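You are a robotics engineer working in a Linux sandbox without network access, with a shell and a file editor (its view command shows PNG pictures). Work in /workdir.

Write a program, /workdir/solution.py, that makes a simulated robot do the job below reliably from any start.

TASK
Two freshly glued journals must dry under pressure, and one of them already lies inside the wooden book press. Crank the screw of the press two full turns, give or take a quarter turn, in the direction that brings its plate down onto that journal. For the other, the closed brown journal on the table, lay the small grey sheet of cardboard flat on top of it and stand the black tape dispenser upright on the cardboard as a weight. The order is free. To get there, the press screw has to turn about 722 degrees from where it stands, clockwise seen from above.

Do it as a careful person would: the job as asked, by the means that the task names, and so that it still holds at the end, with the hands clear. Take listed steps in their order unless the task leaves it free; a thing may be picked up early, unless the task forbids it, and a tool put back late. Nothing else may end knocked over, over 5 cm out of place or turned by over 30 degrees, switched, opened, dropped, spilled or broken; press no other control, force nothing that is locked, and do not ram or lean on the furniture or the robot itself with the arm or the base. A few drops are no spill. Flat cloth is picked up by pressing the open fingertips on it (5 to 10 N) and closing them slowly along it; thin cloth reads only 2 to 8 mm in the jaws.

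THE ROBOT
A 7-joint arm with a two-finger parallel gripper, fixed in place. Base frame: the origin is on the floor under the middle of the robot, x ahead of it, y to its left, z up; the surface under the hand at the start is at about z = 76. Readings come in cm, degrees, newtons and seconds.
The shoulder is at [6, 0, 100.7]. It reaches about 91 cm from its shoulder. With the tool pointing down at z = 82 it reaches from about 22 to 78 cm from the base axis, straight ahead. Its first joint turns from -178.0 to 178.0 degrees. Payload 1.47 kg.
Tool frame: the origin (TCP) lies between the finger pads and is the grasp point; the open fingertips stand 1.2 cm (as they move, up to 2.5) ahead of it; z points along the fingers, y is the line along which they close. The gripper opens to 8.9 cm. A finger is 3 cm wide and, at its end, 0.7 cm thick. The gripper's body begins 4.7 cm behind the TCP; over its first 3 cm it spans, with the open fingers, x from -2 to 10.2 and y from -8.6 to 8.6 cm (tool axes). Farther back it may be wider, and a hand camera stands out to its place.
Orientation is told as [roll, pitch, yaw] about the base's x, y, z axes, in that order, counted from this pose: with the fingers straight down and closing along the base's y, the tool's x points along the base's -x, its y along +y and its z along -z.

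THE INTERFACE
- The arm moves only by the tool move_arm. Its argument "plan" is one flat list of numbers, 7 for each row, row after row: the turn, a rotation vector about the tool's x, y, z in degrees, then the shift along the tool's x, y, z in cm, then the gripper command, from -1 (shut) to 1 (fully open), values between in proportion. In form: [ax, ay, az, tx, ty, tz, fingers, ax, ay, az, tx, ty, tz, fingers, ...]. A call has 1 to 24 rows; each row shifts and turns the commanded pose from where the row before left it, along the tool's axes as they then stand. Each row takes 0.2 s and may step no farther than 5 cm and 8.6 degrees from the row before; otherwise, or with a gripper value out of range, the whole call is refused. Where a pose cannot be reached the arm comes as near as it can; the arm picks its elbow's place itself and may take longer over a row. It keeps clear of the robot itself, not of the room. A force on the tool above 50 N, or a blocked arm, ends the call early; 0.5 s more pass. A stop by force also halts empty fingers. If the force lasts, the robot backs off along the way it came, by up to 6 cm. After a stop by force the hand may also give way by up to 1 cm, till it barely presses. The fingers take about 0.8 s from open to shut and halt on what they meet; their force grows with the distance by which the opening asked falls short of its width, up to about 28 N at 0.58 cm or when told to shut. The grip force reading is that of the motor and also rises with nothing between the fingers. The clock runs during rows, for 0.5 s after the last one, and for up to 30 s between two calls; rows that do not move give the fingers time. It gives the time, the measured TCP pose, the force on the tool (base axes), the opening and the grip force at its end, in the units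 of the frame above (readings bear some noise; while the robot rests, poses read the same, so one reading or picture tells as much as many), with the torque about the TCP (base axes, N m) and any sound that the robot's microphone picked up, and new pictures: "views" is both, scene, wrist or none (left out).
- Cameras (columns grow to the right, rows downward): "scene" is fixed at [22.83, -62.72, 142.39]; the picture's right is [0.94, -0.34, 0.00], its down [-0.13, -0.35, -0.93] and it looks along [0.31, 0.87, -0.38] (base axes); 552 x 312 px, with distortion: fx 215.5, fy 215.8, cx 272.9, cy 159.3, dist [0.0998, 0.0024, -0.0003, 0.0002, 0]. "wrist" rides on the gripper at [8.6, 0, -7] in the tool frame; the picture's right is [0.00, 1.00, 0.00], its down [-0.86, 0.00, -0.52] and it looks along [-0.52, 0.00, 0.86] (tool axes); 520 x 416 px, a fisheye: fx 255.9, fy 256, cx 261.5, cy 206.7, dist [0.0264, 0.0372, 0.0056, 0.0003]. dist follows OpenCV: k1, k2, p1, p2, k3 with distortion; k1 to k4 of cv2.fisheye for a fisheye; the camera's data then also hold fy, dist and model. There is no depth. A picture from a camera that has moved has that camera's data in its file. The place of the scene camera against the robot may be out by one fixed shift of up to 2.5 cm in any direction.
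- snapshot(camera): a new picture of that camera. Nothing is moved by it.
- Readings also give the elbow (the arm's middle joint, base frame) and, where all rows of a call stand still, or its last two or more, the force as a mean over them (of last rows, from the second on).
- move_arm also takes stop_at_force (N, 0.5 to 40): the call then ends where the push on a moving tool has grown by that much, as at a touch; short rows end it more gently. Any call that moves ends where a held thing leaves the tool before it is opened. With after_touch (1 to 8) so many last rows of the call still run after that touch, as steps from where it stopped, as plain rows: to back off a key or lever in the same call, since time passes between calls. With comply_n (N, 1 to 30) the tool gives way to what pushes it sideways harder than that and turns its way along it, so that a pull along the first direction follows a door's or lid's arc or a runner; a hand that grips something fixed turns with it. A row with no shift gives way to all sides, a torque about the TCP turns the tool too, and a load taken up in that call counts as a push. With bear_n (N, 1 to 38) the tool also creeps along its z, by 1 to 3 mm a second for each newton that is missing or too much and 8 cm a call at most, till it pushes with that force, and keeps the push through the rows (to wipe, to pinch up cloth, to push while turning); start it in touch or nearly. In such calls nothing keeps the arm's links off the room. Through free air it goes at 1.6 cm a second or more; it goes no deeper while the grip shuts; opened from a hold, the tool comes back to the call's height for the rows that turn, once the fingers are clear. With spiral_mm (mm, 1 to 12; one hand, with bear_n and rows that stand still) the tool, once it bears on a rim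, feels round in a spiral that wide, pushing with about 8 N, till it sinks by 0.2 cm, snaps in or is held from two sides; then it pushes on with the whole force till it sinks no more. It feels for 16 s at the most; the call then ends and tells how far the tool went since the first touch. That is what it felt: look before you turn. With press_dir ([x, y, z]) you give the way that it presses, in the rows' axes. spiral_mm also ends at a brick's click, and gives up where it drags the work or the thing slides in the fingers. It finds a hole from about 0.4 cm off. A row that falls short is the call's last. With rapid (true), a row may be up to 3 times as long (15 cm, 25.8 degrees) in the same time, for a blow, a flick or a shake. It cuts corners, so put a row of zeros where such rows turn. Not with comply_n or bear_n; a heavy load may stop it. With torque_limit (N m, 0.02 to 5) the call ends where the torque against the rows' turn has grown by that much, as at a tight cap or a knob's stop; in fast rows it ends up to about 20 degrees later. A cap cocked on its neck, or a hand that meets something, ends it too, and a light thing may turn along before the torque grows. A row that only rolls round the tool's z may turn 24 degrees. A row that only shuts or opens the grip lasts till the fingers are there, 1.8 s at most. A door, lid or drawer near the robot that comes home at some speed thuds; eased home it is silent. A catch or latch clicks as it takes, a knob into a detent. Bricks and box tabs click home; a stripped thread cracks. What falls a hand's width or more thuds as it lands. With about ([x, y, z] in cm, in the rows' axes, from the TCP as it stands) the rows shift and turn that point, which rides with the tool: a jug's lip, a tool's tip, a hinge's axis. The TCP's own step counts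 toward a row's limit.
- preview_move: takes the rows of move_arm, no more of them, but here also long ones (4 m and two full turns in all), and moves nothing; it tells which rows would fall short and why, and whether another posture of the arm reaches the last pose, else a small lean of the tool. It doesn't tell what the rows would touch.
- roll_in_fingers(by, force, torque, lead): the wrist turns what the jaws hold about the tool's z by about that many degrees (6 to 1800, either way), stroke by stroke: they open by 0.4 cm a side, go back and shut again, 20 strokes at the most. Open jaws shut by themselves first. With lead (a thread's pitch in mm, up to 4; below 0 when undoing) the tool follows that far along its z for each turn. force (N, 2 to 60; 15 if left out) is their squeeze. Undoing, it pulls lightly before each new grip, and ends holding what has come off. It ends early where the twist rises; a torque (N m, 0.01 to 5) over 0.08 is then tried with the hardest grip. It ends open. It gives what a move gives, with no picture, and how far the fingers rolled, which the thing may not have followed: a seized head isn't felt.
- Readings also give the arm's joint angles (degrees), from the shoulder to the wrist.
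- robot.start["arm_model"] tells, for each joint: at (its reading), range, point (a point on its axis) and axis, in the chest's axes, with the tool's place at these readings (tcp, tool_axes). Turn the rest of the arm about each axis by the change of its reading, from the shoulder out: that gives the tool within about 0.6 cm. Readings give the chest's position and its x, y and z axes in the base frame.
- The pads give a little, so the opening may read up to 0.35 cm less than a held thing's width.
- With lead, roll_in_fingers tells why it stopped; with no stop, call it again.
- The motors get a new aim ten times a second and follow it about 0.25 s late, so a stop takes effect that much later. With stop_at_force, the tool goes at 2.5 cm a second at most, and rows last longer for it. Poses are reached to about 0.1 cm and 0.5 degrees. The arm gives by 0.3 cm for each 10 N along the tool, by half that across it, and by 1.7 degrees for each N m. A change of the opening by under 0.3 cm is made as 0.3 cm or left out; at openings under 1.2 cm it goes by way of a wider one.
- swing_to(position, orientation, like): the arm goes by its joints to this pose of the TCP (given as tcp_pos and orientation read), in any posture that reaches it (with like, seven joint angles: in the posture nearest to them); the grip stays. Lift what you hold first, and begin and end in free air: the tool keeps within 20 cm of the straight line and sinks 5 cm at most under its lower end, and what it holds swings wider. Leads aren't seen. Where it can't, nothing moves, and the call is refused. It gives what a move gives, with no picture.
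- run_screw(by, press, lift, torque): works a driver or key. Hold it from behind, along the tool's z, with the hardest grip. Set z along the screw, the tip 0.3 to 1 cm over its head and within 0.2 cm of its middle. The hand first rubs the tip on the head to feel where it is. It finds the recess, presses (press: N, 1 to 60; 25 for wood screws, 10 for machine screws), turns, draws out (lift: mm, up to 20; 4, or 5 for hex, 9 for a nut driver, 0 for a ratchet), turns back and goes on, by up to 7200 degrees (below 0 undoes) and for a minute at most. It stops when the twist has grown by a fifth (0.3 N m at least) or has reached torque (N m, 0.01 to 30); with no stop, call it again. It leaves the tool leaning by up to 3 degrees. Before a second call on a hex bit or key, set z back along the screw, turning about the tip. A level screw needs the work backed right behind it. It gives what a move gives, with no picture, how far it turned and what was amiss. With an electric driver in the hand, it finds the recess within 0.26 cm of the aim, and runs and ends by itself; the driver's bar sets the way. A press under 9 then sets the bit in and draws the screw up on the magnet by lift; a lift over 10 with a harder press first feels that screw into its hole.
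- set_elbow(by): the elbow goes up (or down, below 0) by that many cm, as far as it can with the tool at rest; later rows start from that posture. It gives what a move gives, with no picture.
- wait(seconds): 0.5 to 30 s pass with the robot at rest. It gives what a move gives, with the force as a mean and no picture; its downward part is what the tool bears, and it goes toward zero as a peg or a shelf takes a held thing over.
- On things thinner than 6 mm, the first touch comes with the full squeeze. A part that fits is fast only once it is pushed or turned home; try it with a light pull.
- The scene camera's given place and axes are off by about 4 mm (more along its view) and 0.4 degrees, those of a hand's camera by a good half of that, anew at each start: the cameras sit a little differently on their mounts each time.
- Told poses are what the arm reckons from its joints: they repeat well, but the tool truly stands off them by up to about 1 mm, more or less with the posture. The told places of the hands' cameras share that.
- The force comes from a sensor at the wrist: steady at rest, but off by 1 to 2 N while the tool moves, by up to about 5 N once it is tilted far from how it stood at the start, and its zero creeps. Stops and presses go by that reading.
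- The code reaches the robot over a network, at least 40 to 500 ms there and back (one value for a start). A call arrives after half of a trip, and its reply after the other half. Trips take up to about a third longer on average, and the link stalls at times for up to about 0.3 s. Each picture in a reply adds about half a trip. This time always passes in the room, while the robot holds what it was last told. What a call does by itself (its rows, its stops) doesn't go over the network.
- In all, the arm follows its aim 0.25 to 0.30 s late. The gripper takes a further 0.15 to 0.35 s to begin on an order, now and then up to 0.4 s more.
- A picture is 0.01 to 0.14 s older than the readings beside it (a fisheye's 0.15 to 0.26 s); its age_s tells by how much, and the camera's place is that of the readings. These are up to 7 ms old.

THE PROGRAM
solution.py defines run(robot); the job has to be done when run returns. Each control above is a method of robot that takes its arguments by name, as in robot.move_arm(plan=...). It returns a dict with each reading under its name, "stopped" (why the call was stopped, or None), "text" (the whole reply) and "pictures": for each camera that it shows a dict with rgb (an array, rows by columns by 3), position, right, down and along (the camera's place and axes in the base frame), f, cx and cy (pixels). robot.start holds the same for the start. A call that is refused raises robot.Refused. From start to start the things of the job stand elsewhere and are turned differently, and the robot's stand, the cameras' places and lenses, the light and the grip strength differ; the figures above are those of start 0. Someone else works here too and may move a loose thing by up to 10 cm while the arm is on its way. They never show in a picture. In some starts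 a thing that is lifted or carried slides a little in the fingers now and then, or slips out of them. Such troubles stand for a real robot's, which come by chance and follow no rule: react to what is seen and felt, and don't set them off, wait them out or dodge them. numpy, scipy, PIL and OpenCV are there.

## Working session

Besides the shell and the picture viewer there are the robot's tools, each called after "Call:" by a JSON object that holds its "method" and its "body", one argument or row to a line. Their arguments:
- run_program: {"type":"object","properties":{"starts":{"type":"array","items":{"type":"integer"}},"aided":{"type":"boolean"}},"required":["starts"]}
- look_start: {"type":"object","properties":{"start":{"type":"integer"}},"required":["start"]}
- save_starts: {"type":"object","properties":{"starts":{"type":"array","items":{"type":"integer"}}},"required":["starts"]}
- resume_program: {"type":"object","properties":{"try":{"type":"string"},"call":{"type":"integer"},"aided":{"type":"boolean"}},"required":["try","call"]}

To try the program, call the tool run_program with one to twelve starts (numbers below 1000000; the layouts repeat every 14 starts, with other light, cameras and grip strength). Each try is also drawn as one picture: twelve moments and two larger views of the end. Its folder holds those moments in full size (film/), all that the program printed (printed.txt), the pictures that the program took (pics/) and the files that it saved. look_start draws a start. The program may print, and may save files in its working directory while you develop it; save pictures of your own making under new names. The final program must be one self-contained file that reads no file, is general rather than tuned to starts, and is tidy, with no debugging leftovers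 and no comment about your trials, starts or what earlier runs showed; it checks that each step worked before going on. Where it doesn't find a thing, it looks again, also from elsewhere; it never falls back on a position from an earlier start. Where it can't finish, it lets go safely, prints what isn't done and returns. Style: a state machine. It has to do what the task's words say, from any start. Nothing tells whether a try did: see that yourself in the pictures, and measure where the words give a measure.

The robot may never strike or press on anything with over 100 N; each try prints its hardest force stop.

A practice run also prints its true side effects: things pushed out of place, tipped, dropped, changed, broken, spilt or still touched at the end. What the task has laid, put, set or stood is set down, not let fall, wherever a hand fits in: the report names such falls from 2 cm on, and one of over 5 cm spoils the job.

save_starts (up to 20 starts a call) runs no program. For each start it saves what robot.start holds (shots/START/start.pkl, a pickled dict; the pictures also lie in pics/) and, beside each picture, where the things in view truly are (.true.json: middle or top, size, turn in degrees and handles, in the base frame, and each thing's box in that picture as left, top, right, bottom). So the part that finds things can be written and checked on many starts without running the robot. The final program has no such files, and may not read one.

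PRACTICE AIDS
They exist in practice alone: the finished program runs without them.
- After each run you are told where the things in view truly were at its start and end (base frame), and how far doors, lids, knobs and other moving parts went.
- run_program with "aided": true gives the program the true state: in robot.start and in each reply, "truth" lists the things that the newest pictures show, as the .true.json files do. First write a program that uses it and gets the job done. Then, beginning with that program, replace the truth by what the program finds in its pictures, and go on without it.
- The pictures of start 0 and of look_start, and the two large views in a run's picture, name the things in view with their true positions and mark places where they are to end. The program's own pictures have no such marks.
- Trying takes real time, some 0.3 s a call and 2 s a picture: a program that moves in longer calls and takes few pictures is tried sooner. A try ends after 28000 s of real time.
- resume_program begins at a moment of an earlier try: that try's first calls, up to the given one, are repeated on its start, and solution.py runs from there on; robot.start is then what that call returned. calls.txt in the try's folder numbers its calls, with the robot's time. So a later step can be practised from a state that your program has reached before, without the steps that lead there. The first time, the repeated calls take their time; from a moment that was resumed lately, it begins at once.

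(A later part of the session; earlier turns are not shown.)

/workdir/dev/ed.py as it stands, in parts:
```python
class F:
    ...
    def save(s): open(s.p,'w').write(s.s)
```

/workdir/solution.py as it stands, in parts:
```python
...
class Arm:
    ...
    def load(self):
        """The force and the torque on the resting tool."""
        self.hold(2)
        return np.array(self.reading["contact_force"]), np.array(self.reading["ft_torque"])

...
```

Call:
{"method": "run_program", "body": {
  "starts": [222,223,5040,5041,7312,7315,23457,48861,90218,314159,662607,999983]
}}

```text
start 222: the program ran to its end; ended at 282 s after 122 calls; force stops 0; side effects: none; picture: runs/021_start222/film.png
truly, at the start (base frame, cm): press screw middle [74.9, -4.2, 98.9], turned to 1278.0 degrees (shut 0.0, open 2925.0); grey board middle [49.1, 34.9, 76.1], turned -99.0 degrees; sewn journal middle [34.3, 1.2, 76.9], turned 88.0 degrees; tape dispenser middle [29.5, -16.4, 79.6], turned 27.0 degrees
truly, at the end (base frame, cm): press screw middle [73.9, -4.2, 97.4], turned to 1955.4 degrees (shut 0.0, open 2925.0); grey board middle [34.5, 1.2, 78.3], turned 89.0 degrees; sewn journal middle [34.3, 1.1, 76.9], turned 88.0 degrees; tape dispenser middle [34.8, 1.1, 82.0], turned -2.0 degrees; brown journal front board middle [34.3, 1.2, 78.1], turned to -0.0 degrees (shut 0.0, open 175.0)
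truly, parts that move: press screw turns from 0 (shut) to 2925 (open) degrees: 1278 at the start, 1278 to 1955.4 on the way, 1955.4 at the end; brown journal front board turns from 0 (shut) to 175 (open) degrees: -0 at the start, -0 to -0 on the way, -0 at the end; press platen slides from 0 (shut) to 65 (open) mm: 28.4 at the start, 28.4 to 43.5 on the way, 43.5 at the end; fifth signature turns from 0 (shut) to 175 (open) degrees: -0 at the start, -0 to -0 on the way, -0 at the end; fourth signature turns from 0 (shut) to 175 (open) degrees: -0 at the start, -0 to -0 on the way, -0 at the end; second signature turns from 0 (shut) to 175 (open) degrees: -0 at the start, -0 to -0 on the way, -0 at the end; third signature turns from 0 (shut) to 175 (open) degrees: -0 at the start, -0 to -0 on the way, -0 at the end
Done: the screw went 677 degrees, and the brown journal is weighted.

start 223: the program ran to its end; ended at 246 s after 110 calls; force stops 0; side effects: none; picture: runs/021_start223/film.png
truly, at the start (base frame, cm): press screw middle [74.9, -4.2, 98.9], turned to 1278.0 degrees (shut 0.0, open 2925.0); grey board middle [54.1, 28.8, 76.1], turned -170.0 degrees; sewn journal middle [34.7, 17.9, 76.9], turned 179.0 degrees; tape dispenser middle [26.8, -2.8, 79.6], turned 75.0 degrees
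truly, at the end (base frame, cm): press screw middle [73.9, -4.2, 97.4], turned to 1955.5 degrees (shut 0.0, open 2925.0); grey board middle [34.5, 17.6, 78.3], turned 179.0 degrees; sewn journal middle [34.8, 17.9, 76.9], turned 179.0 degrees; tape dispenser middle [34.3, 17.9, 82.0], turned 88.0 degrees; brown journal front board middle [34.7, 17.9, 78.1], turned to -0.0 degrees (shut 0.0, open 175.0)
truly, parts that move: press screw turns from 0 (shut) to 2925 (open) degrees: 1278 at the start, 1277.3 to 1955.5 on the way, 1955.5 at the end; brown journal front board turns from 0 (shut) to 175 (open) degrees: -0 at the start, -0 to -0 on the way, -0 at the end; press platen slides from 0 (shut) to 65 (open) mm: 28.4 at the start, 28.4 to 43.5 on the way, 43.5 at the end; fifth signature turns from 0 (shut) to 175 (open) degrees: -0 at the start, -0 to -0 on the way, -0 at the end; fourth signature turns from 0 (shut) to 175 (open) degrees: -0 at the start, -0 to -0 on the way, -0 at the end; third signature turns from 0 (shut) to 175 (open) degrees: -0 at the start, -0 to -0 on the way, -0 at the end; second signature turns from 0 (shut) to 175 (open) degrees: -0 at the start, -0 to -0 on the way, -0 at the end
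Done: the screw went 678 degrees, and the brown journal is weighted.

start 5040: the program ran to its end; ended at 303 s after 128 calls; force stops 0; side effects: none; picture: runs/021_start5040/film.png
truly, at the start (base frame, cm): press screw middle [74.9, 0.8, 98.9], turned to 1278.0 degrees (shut 0.0, open 2925.0); grey board middle [50.4, 28.7, 76.1], turned -87.0 degrees; sewn journal middle [29.3, 23.3, 76.9], turned -89.0 degrees; tape dispenser middle [39.9, 3.4, 79.6], turned -106.0 degrees
truly, at the end (base frame, cm): press screw middle [73.9, 0.7, 97.4], turned to 1954.1 degrees (shut 0.0, open 2925.0); grey board middle [28.9, 22.9, 78.3], turned -89.0 degrees; sewn journal middle [29.3, 23.3, 76.9], turned -89.0 degrees; tape dispenser middle [28.4, 23.1, 82.0], turned -179.0 degrees
truly, parts that move: press screw turns from 0 (shut) to 2925 (open) degrees: 1278 at the start, 1278 to 1954.1 on the way, 1954.1 at the end; press platen slides from 0 (shut) to 65 (open) mm: 28.4 at the start, 28.4 to 43.4 on the way, 43.4 at the end; fifth signature turns from 0 (shut) to 175 (open) degrees: -0 at the start, -0 to -0 on the way, -0 at the end; fourth signature turns from 0 (shut) to 175 (open) degrees: -0 at the start, -0 to -0 on the way, -0 at the end; second signature turns from 0 (shut) to 175 (open) degrees: -0 at the start, -0 to -0 on the way, -0 at the end; brown journal front board turns from 0 (shut) to 175 (open) degrees: -0 at the start, -0 to -0 on the way, -0 at the end; third signature turns from 0 (shut) to 175 (open) degrees: -0 at the start, -0 to -0 on the way, -0 at the end
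SET_DISPENSER: stopped in row 5: the held thing left the tool; the commanded pose is now the measured one
Done: the screw went 676 degrees, and the brown journal is weighted.

start 5041: the program ran to its end; ended at 320 s after 115 calls; force stops 0; side effects: none; picture: runs/021_start5041/film.png
truly, at the start (base frame, cm): press screw middle [79.9, 0.8, 98.9], turned to 1278.0 degrees (shut 0.0, open 2925.0); grey board middle [57.6, 38.0, 76.1], turned -89.0 degrees; sewn journal middle [43.3, 6.5, 76.9], turned -86.0 degrees; tape dispenser middle [48.2, -13.2, 79.6], turned 65.0 degrees
truly, at the end (base frame, cm): press screw middle [79.0, 0.8, 97.4], turned to 1958.9 degrees (shut 0.0, open 2925.0); grey board middle [43.3, 6.4, 78.3], turned -85.0 degrees; sewn journal middle [43.3, 6.5, 76.9], turned -86.0 degrees; tape dispenser middle [43.3, 6.6, 82.0], turned -177.0 degrees; brown journal front board middle [43.3, 6.4, 78.1], turned to -0.0 degrees (shut 0.0, open 175.0)
truly, parts that move: press screw turns from 0 (shut) to 2925 (open) degrees: 1278 at the start, 1278 to 1958.9 on the way, 1958.9 at the end; brown journal front board turns from 0 (shut) to 175 (open) degrees: -0 at the start, -0 to -0 on the way, -0 at the end; press platen slides from 0 (shut) to 65 (open) mm: 28.4 at the start, 28.4 to 43.5 on the way, 43.5 at the end; fifth signature turns from 0 (shut) to 175 (open) degrees: -0 at the start, -0 to -0 on the way, -0 at the end; fourth signature turns from 0 (shut) to 175 (open) degrees: -0 at the start, -0 to -0 on the way, -0 at the end; second signature turns from 0 (shut) to 175 (open) degrees: -0 at the start, -0 to -0 on the way, -0 at the end; third signature turns from 0 (shut) to 175 (open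) degrees: -0 at the start, -0 to -0 on the way, -0 at the end; cover spine turns from 90 (shut) to 0 (open) degrees: -0 at the start, -0 to -0 on the way, -0 at the end
Done: the screw went 682 degrees, and the brown journal is weighted.

start 7312: the program ran to its end; ended at 265 s after 110 calls; force stops 0; side effects: none; picture: runs/021_start7312/film.png
truly, at the start (base frame, cm): press screw middle [79.9, 0.8, 98.9], turned to 1278.0 degrees (shut 0.0, open 2925.0); grey board middle [61.3, 35.3, 76.1], turned 171.0 degrees; sewn journal middle [35.8, 13.0, 76.9], turned 93.0 degrees; tape dispenser middle [34.1, -8.9, 79.6], turned -174.0 degrees
truly, at the end (base frame, cm): press screw middle [78.9, 0.8, 97.4], turned to 1954.8 degrees (shut 0.0, open 2925.0); grey board middle [36.1, 13.3, 78.3], turned 93.0 degrees; sewn journal middle [35.8, 13.0, 76.9], turned 93.0 degrees; tape dispenser middle [36.1, 13.0, 82.0], turned -177.0 degrees; brown journal front board middle [35.8, 13.1, 78.1], turned to -0.0 degrees (shut 0.0, open 175.0)
truly, parts that move: press screw turns from 0 (shut) to 2925 (open) degrees: 1278 at the start, 1278 to 1954.8 on the way, 1954.8 at the end; brown journal front board turns from 0 (shut) to 175 (open) degrees: -0 at the start, -0 to -0 on the way, -0 at the end; press platen slides from 0 (shut) to 65 (open) mm: 28.4 at the start, 28.4 to 43.4 on the way, 43.4 at the end; fifth signature turns from 0 (shut) to 175 (open) degrees: -0 at the start, -0 to -0 on the way, -0 at the end; fourth signature turns from 0 (shut) to 175 (open) degrees: -0 at the start, -0 to -0 on the way, -0 at the end; third signature turns from 0 (shut) to 175 (open) degrees: -0 at the start, -0 to -0 on the way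, -0 at the end; second signature turns from 0 (shut) to 175 (open) degrees: -0 at the start, -0 to -0 on the way, -0 at the end
Done: the screw went 677 degrees, and the brown journal is weighted.

start 7315: the program ran to its end; ended at 258 s after 111 calls; force stops 0; side effects: none; picture: runs/021_start7315/film.png
truly, at the start (base frame, cm): press screw middle [74.9, -4.2, 98.9], turned to 1278.0 degrees (shut 0.0, open 2925.0); grey board middle [53.8, 33.1, 76.1], turned -93.0 degrees; sewn journal middle [29.9, 8.5, 76.9], turned -6.0 degrees; tape dispenser middle [31.2, -11.0, 79.6], turned -12.0 degrees
truly, at the end (base frame, cm): press screw middle [74.0, -4.2, 97.4], turned to 1958.7 degrees (shut 0.0, open 2925.0); grey board middle [29.9, 8.6, 78.3], turned 175.0 degrees; sewn journal middle [29.9, 8.5, 76.9], turned -6.0 degrees; tape dispenser middle [30.0, 8.6, 82.0], turned 85.0 degrees; brown journal front board middle [30.0, 8.5, 78.1], turned to -0.0 degrees (shut 0.0, open 175.0)
truly, parts that move: press screw turns from 0 (shut) to 2925 (open) degrees: 1278 at the start, 1278 to 1958.7 on the way, 1958.7 at the end; brown journal front board turns from 0 (shut) to 175 (open) degrees: -0 at the start, -0 to -0 on the way, -0 at the end; press platen slides from 0 (shut) to 65 (open) mm: 28.4 at the start, 28.4 to 43.5 on the way, 43.5 at the end; fifth signature turns from 0 (shut) to 175 (open) degrees: -0 at the start, -0 to -0 on the way, -0 at the end; fourth signature turns from 0 (shut) to 175 (open) degrees: -0 at the start, -0 to -0 on the way, -0 at the end; third signature turns from 0 (shut) to 175 (open) degrees: -0 at the start, -0 to -0 on the way, -0 at the end; second signature turns from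 0 (shut) to 175 (open) degrees: -0 at the start, -0 to -0 on the way, -0 at the end
Done: the screw went 681 degrees, and the brown journal is weighted.

start 23457: the program ran to its end; ended at 256 s after 111 calls; force stops 0; side effects: none; picture: runs/021_start23457/film.png
truly, at the start (base frame, cm): press screw middle [74.9, -4.2, 98.9], turned to 1278.0 degrees (shut 0.0, open 2925.0); grey board middle [53.8, 33.1, 76.1], turned -93.0 degrees; sewn journal middle [29.9, 8.5, 76.9], turned -6.0 degrees; tape dispenser middle [31.2, -11.0, 79.6], turned -12.0 degrees
truly, at the end (base frame, cm): press screw middle [73.9, -4.2, 97.4], turned to 1956.7 degrees (shut 0.0, open 2925.0); grey board middle [29.8, 8.3, 78.3], turned 174.0 degrees; sewn journal middle [29.9, 8.5, 76.9], turned -6.0 degrees; tape dispenser middle [29.6, 8.4, 82.0], turned 84.0 degrees; brown journal front board middle [30.0, 8.5, 78.1], turned to -0.0 degrees (shut 0.0, open 175.0)
truly, parts that move: press screw turns from 0 (shut) to 2925 (open) degrees: 1278 at the start, 1278 to 1956.7 on the way, 1956.7 at the end; brown journal front board turns from 0 (shut) to 175 (open) degrees: -0 at the start, -0 to -0 on the way, -0 at the end; press platen slides from 0 (shut) to 65 (open) mm: 28.4 at the start, 28.4 to 43.5 on the way, 43.5 at the end; fifth signature turns from 0 (shut) to 175 (open) degrees: -0 at the start, -0 to -0 on the way, -0 at the end; fourth signature turns from 0 (shut) to 175 (open) degrees: -0 at the start, -0 to -0 on the way, -0 at the end; third signature turns from 0 (shut) to 175 (open) degrees: -0 at the start, -0 to -0 on the way, -0 at the end; second signature turns from 0 (shut) to 175 (open) degrees: -0 at the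 start, -0 to -0 on the way, -0 at the end
Done: the screw went 680 degrees, and the brown journal is weighted.

start 48861: the program ran to its end; ended at 272 s after 122 calls; force stops 0; side effects: none; picture: runs/021_start48861/film.png
truly, at the start (base frame, cm): press screw middle [79.9, 0.8, 98.9], turned to 1278.0 degrees (shut 0.0, open 2925.0); grey board middle [57.6, 38.0, 76.1], turned -89.0 degrees; sewn journal middle [43.3, 6.5, 76.9], turned -86.0 degrees; tape dispenser middle [48.2, -13.2, 79.6], turned 65.0 degrees
truly, at the end (base frame, cm): press screw middle [79.0, 0.8, 97.4], turned to 1957.9 degrees (shut 0.0, open 2925.0); grey board middle [43.2, 7.0, 78.3], turned -86.0 degrees; sewn journal middle [43.3, 6.5, 76.9], turned -86.0 degrees; tape dispenser middle [42.9, 6.9, 82.0], turned -175.0 degrees; brown journal front board middle [43.3, 6.4, 78.1], turned to -0.0 degrees (shut 0.0, open 175.0)
truly, parts that move: press screw turns from 0 (shut) to 2925 (open) degrees: 1278 at the start, 1278 to 1957.9 on the way, 1957.9 at the end; brown journal front board turns from 0 (shut) to 175 (open) degrees: -0 at the start, -0 to -0 on the way, -0 at the end; press platen slides from 0 (shut) to 65 (open) mm: 28.4 at the start, 28.4 to 43.5 on the way, 43.5 at the end; fifth signature turns from 0 (shut) to 175 (open) degrees: -0 at the start, -0 to -0 on the way, -0 at the end; fourth signature turns from 0 (shut) to 175 (open) degrees: -0 at the start, -0 to -0 on the way, -0 at the end; second signature turns from 0 (shut) to 175 (open) degrees: -0 at the start, -0 to -0 on the way, -0 at the end; third signature turns from 0 (shut) to 175 (open) degrees: -0 at the start, -0 to -0 on the way, -0 at the end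; cover spine turns from 90 (shut) to 0 (open) degrees: -0 at the start, -0 to -0 on the way, -0 at the end
Done: the screw went 681 degrees, and the brown journal is weighted.

start 90218: the program ran to its end; ended at 262 s after 111 calls; force stops 0; side effects: none; picture: runs/021_start90218/film.png
truly, at the start (base frame, cm): press screw middle [74.9, 0.8, 98.9], turned to 1278.0 degrees (shut 0.0, open 2925.0); grey board middle [51.7, 28.6, 76.1], turned -138.0 degrees; sewn journal middle [43.0, 9.0, 76.9], turned -90.0 degrees; tape dispenser middle [30.1, -7.9, 79.6], turned -149.0 degrees
truly, at the end (base frame, cm): press screw middle [73.9, 0.7, 97.4], turned to 1955.3 degrees (shut 0.0, open 2925.0); grey board middle [42.7, 9.3, 78.3], turned 90.0 degrees; sewn journal middle [43.0, 9.0, 76.9], turned -90.0 degrees; tape dispenser middle [42.4, 9.4, 82.0], turned -179.0 degrees; brown journal front board middle [43.0, 8.9, 78.1], turned to -0.0 degrees (shut 0.0, open 175.0)
truly, parts that move: press screw turns from 0 (shut) to 2925 (open) degrees: 1278 at the start, 1277.7 to 1955.3 on the way, 1955.3 at the end; brown journal front board turns from 0 (shut) to 175 (open) degrees: -0 at the start, -0 to -0 on the way, -0 at the end; press platen slides from 0 (shut) to 65 (open) mm: 28.4 at the start, 28.4 to 43.5 on the way, 43.5 at the end; fifth signature turns from 0 (shut) to 175 (open) degrees: -0 at the start, -0 to -0 on the way, -0 at the end; fourth signature turns from 0 (shut) to 175 (open) degrees: -0 at the start, -0 to -0 on the way, -0 at the end; third signature turns from 0 (shut) to 175 (open) degrees: -0 at the start, -0 to -0 on the way, -0 at the end; second signature turns from 0 (shut) to 175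 (open) degrees: -0 at the start, -0 to -0 on the way, -0 at the end
Done: the screw went 678 degrees, and the brown journal is weighted.

start 314159: the program ran to its end; ended at 303 s after 122 calls; force stops 0; side effects: none; picture: runs/021_start314159/film.png
truly, at the start (base frame, cm): press screw middle [74.9, -4.2, 98.9], turned to 1278.0 degrees (shut 0.0, open 2925.0); grey board middle [54.1, 28.8, 76.1], turned -170.0 degrees; sewn journal middle [34.8, 17.9, 76.9], turned 179.0 degrees; tape dispenser middle [26.8, -2.8, 79.6], turned 75.0 degrees
truly, at the end (base frame, cm): press screw middle [74.0, -4.2, 97.4], turned to 1956.9 degrees (shut 0.0, open 2925.0); grey board middle [34.6, 18.0, 78.3], turned 180.0 degrees; sewn journal middle [34.8, 17.9, 76.9], turned 179.0 degrees; tape dispenser middle [34.4, 18.1, 82.0], turned 90.0 degrees; brown journal front board middle [34.7, 17.9, 78.1], turned to -0.0 degrees (shut 0.0, open 175.0)
truly, parts that move: press screw turns from 0 (shut) to 2925 (open) degrees: 1278 at the start, 1277.3 to 1956.9 on the way, 1956.9 at the end; brown journal front board turns from 0 (shut) to 175 (open) degrees: -0 at the start, -0 to -0 on the way, -0 at the end; press platen slides from 0 (shut) to 65 (open) mm: 28.4 at the start, 28.4 to 43.5 on the way, 43.5 at the end; fifth signature turns from 0 (shut) to 175 (open) degrees: -0 at the start, -0 to -0 on the way, -0 at the end; fourth signature turns from 0 (shut) to 175 (open) degrees: -0 at the start, -0 to -0 on the way, -0 at the end; third signature turns from 0 (shut) to 175 (open) degrees: -0 at the start, -0 to -0 on the way, -0 at the end; second signature turns from 0 (shut) to 175 (open) degrees: -0 at the start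, -0 to -0 on the way, -0 at the end
Done: the screw went 679 degrees, and the brown journal is weighted.

start 662607: the program ran to its end; ended at 277 s after 128 calls; force stops 0; side effects: none; picture: runs/021_start662607/film.png
truly, at the start (base frame, cm): press screw middle [79.9, 0.8, 98.9], turned to 1278.0 degrees (shut 0.0, open 2925.0); grey board middle [57.6, 38.0, 76.1], turned -89.0 degrees; sewn journal middle [43.3, 6.5, 76.9], turned -86.0 degrees; tape dispenser middle [48.2, -13.2, 79.6], turned 65.0 degrees
truly, at the end (base frame, cm): press screw middle [78.9, 0.8, 97.4], turned to 1956.5 degrees (shut 0.0, open 2925.0); grey board middle [43.4, 6.3, 78.3], turned -86.0 degrees; sewn journal middle [43.3, 6.5, 76.9], turned -86.0 degrees; tape dispenser middle [42.9, 6.0, 82.0], turned -176.0 degrees; brown journal front board middle [43.3, 6.4, 78.1], turned to -0.0 degrees (shut 0.0, open 175.0)
truly, parts that move: press screw turns from 0 (shut) to 2925 (open) degrees: 1278 at the start, 1278 to 1956.5 on the way, 1956.5 at the end; brown journal front board turns from 0 (shut) to 175 (open) degrees: -0 at the start, -0 to -0 on the way, -0 at the end; press platen slides from 0 (shut) to 65 (open) mm: 28.4 at the start, 28.4 to 43.5 on the way, 43.5 at the end; fifth signature turns from 0 (shut) to 175 (open) degrees: -0 at the start, -0 to -0 on the way, -0 at the end; fourth signature turns from 0 (shut) to 175 (open) degrees: -0 at the start, -0 to -0 on the way, -0 at the end; second signature turns from 0 (shut) to 175 (open) degrees: -0 at the start, -0 to -0 on the way, -0 at the end; third signature turns from 0 (shut) to 175 (open) degrees: -0 at the start, -0 to -0 on the way, -0 at the end; cover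 spine turns from 90 (shut) to 0 (open) degrees: -0 at the start, -0 to -0 on the way, -0 at the end
Done: the screw went 680 degrees, and the brown journal is weighted.

start 999983: the program ran to its end; ended at 270 s after 111 calls; force stops 0; side effects: none; picture: runs/021_start999983/film.png
truly, at the start (base frame, cm): press screw middle [79.9, 0.8, 98.9], turned to 1278.0 degrees (shut 0.0, open 2925.0); grey board middle [55.9, 39.2, 76.1], turned -70.0 degrees; sewn journal middle [36.5, 7.2, 76.9], turned 92.0 degrees; tape dispenser middle [38.0, -14.2, 79.6], turned 4.0 degrees
truly, at the end (base frame, cm): press screw middle [78.9, 0.7, 97.4], turned to 1953.8 degrees (shut 0.0, open 2925.0); grey board middle [36.4, 7.1, 78.3], turned -87.0 degrees; sewn journal middle [36.5, 7.2, 76.9], turned 92.0 degrees; tape dispenser middle [36.8, 6.9, 82.0], turned 2.0 degrees; brown journal front board middle [36.5, 7.3, 78.1], turned to -0.0 degrees (shut 0.0, open 175.0)
truly, parts that move: press screw turns from 0 (shut) to 2925 (open) degrees: 1278 at the start, 1278 to 1953.8 on the way, 1953.8 at the end; brown journal front board turns from 0 (shut) to 175 (open) degrees: -0 at the start, -0 to -0 on the way, -0 at the end; press platen slides from 0 (shut) to 65 (open) mm: 28.4 at the start, 28.4 to 43.4 on the way, 43.4 at the end; fifth signature turns from 0 (shut) to 175 (open) degrees: -0 at the start, -0 to -0 on the way, -0 at the end; fourth signature turns from 0 (shut) to 175 (open) degrees: -0 at the start, -0 to -0 on the way, -0 at the end; third signature turns from 0 (shut) to 175 (open) degrees: -0 at the start, -0 to -0 on the way, -0 at the end; second signature turns from 0 (shut) to 175 (open) degrees: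 -0 at the start, -0 to -0 on the way, -0 at the end
Done: the screw went 677 degrees, and the brown journal is weighted.
```

View /workdir/runs/020_start210/film.png

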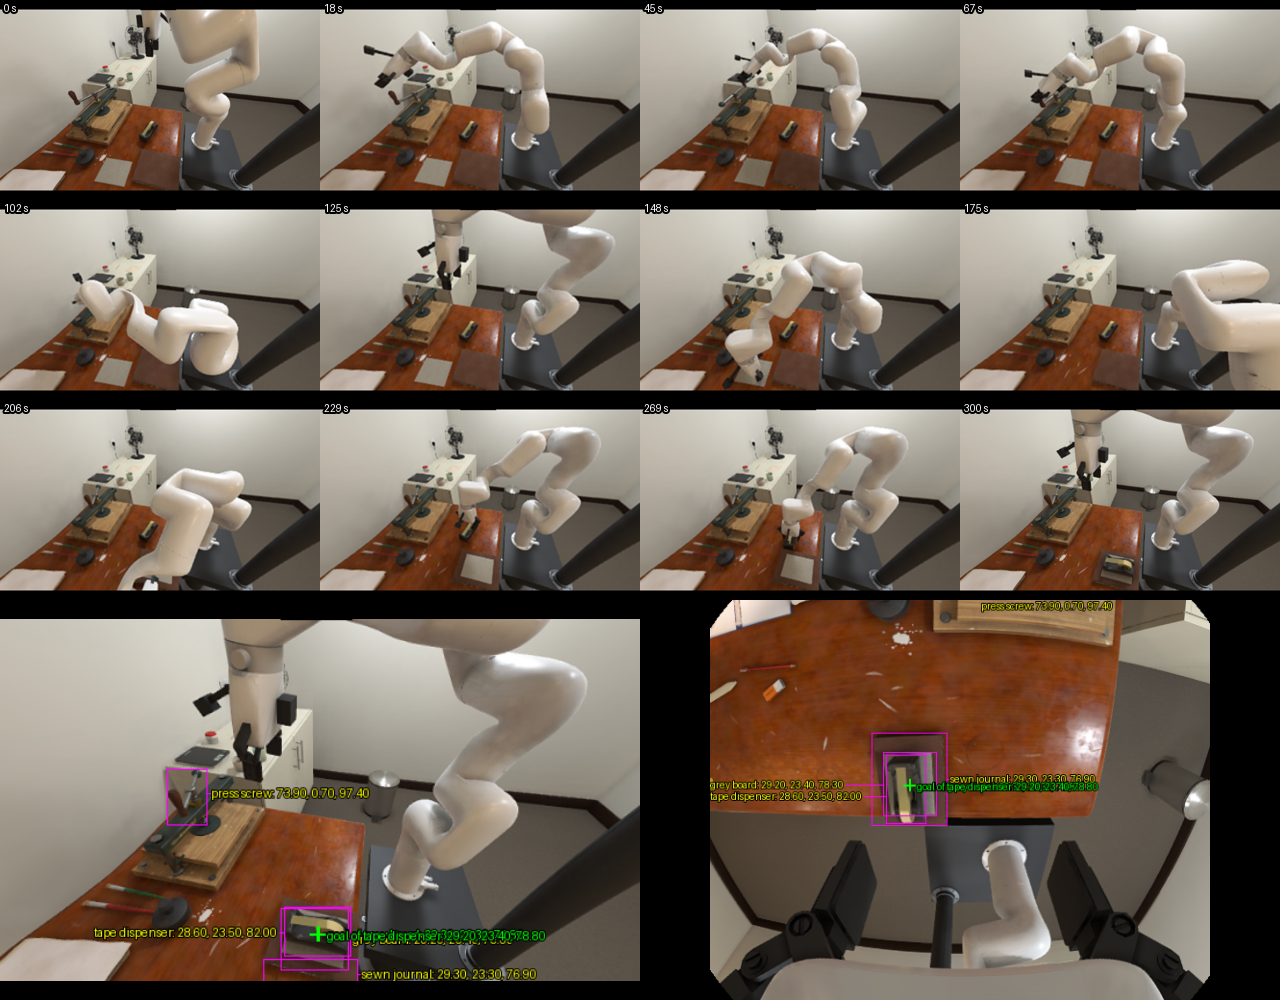

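```bash
cd /workdir && python3 - <<'E'
import json,glob,numpy as np,os
from PIL import Image,ImageDraw
for r in ['021_start999983','021_start662607','021_start314159','021_start48861','021_start222','021_start5041','020_start213','020_start217','020_start218']:
    fs=sorted(glob.glob(f'runs/{r}/pics/*_wrist.json'))[6:]
    print(r,' '.join(os.path.basename(f)[:3]+':'+','.join(str(int(round(v))) for v in json.load(open(f))['position']) for f in fs))
fs=sorted(glob.glob('runs/021_start662607/pics/*_wrist.png'))[6:]
W=Image.new('RGB',(6*260,208*((len(fs)+5)//6)))
for i,f in enumerate(fs):
    im=Image.open(f).resize((260,208)); ImageDraw.Draw(im).text((5,5),os.path.basename(f)[:3],fill='yellow'); W.paste(im,(i%6*260,i//6*208))
W.save('pics/m662607.png')
E
cmp solution.py runs/021_start999983/solution.py && echo same; tail -4 solution.py
```

```text
021_start999983 055:36,7,108 058:55,39,108 061:44,43,108 064:62,34,92 068:62,33,84 072:38,51,84 076:34,51,84 080:26,47,108 086:8,56,89 095:44,19,87 109:36,7,108 111:38,-14,108 114:45,-14,94 125:45,7,90 132:36,7,108
021_start662607 057:43,6,108 059:58,38,108 061:45,42,108 065:62,30,92 069:62,30,84 073:38,55,84 077:29,52,108 079:31,50,108 082:30,48,108 085:38,54,92 089:38,54,84 092:38,51,84 096:34,51,84 100:27,47,108 106:8,55,89 114:51,18,87 128:43,6,108 131:48,-14,108 134:44,-21,94 144:52,7,90 152:43,6,108
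021_start314159 056:35,18,108 059:54,29,108 061:39,38,108 065:62,30,92 069:62,30,84 072:59,32,108 075:42,40,108 078:66,38,92 082:66,38,84 087:24,54,84 090:19,54,84 095:24,47,108 101:3,55,89 109:43,31,88 123:34,18,108 125:27,-2,108 129:28,5,94 138:34,26,90 146:34,18,108
021_start48861 055:44,6,108 058:58,38,108 060:45,42,108 064:62,31,92 068:62,31,84 071:52,31,108 074:42,39,108 077:56,39,92 081:57,39,84 084:24,51,84 088:20,51,84 092:27,47,108 098:9,56,89 107:51,19,87 120:44,6,108 123:49,-13,108 126:44,-22,94 136:52,8,90 144:44,6,108
021_start222 056:34,1,108 059:49,35,108 061:38,41,108 065:46,43,92 069:46,43,84 072:45,37,108 075:36,42,108 078:42,45,92 082:42,45,84 086:34,51,84 089:29,51,84 094:22,47,108 099:4,55,89 108:43,13,87 121:34,1,108 124:29,-16,108 127:36,-13,94 137:43,1,90 145:34,1,108
021_start5041 057:44,7,108 060:58,38,108 062:45,43,108 066:62,46,92 070:62,46,84 073:23,54,84 077:19,54,84 082:27,50,108 088:8,58,89 096:51,19,87 110:44,7,108 113:48,-13,108 116:44,-22,94 119:61,-2,94 121:54,-18,94 132:52,7,90 139:44,7,108
020_start213 056:46,8,108 058:50,29,108 061:39,38,108 064:56,35,92 068:56,35,85 072:33,51,84 076:28,52,84 080:24,44,108 086:3,53,89 095:53,22,88 109:46,8,108 111:31,-13,108 115:33,-6,94 117:27,-24,94 121:33,-5,94 131:45,17,90 139:46,8,108
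020_start217 056:30,9,108 059:54,34,108 061:40,40,108 065:52,42,92 069:52,42,85 072:60,34,108 075:43,40,108 078:64,41,92 082:65,41,84 087:32,57,84 090:27,58,84 095:24,50,108 101:2,59,89 109:40,21,88 123:30,9,108 125:32,-11,108 128:39,-13,94 138:30,17,90 146:30,9,108
020_start218 056:35,20,108 058:51,38,108 061:39,42,108 065:58,32,92 069:58,32,84 072:55,34,108 075:41,40,108 078:56,42,92 082:56,42,84 085:18,51,84 089:14,51,84 093:22,47,108 099:3,55,89 108:44,31,87 121:35,20,108 124:38,-10,108 127:45,-13,94 137:43,19,90 145:35,20,108
same


def run(robot):
    Job(robot).run()
```

View /workdir/pics/m662607.png

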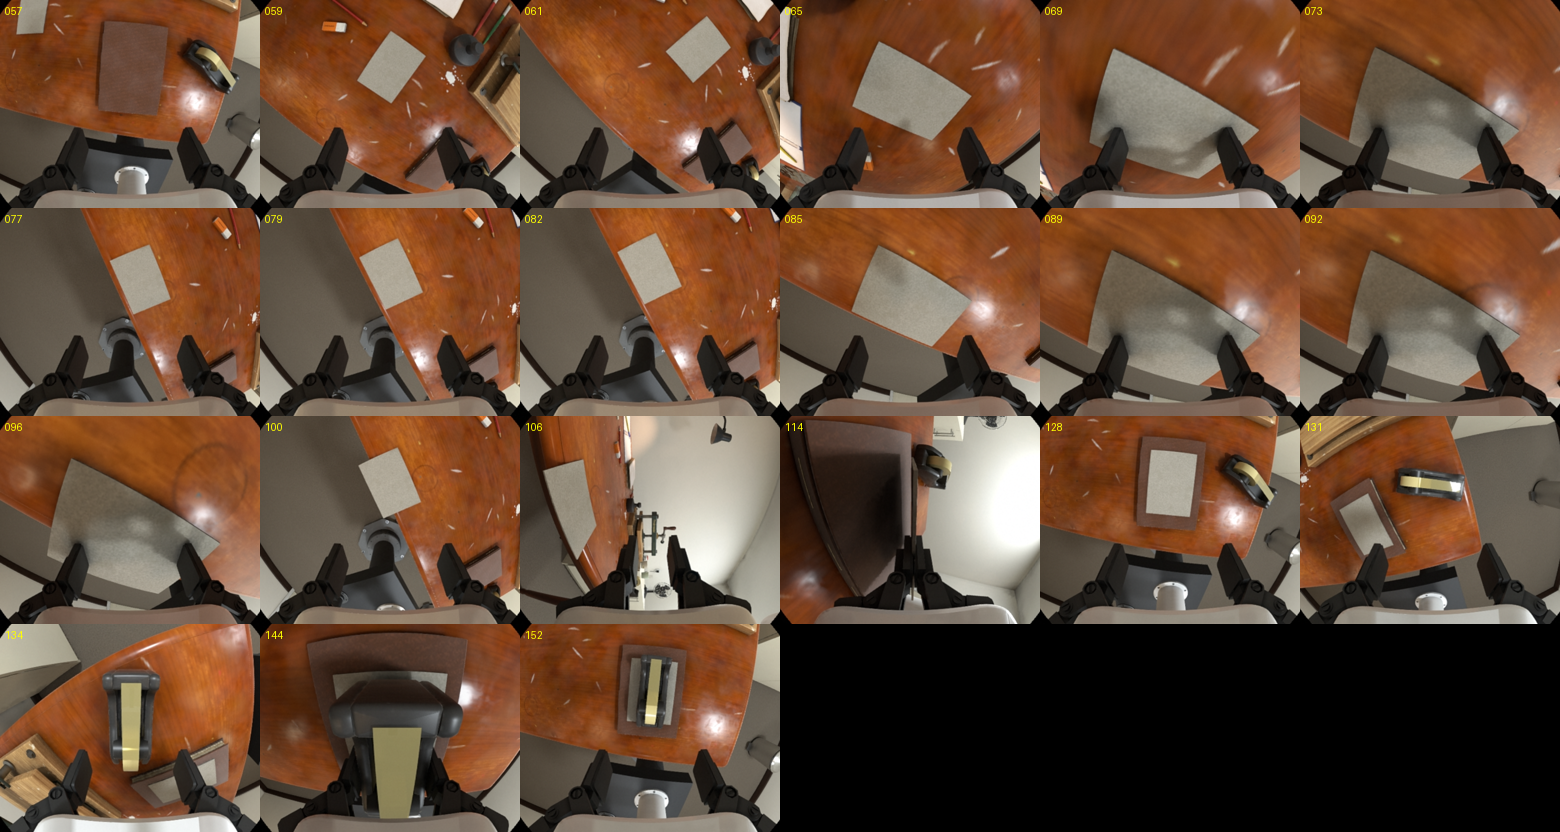

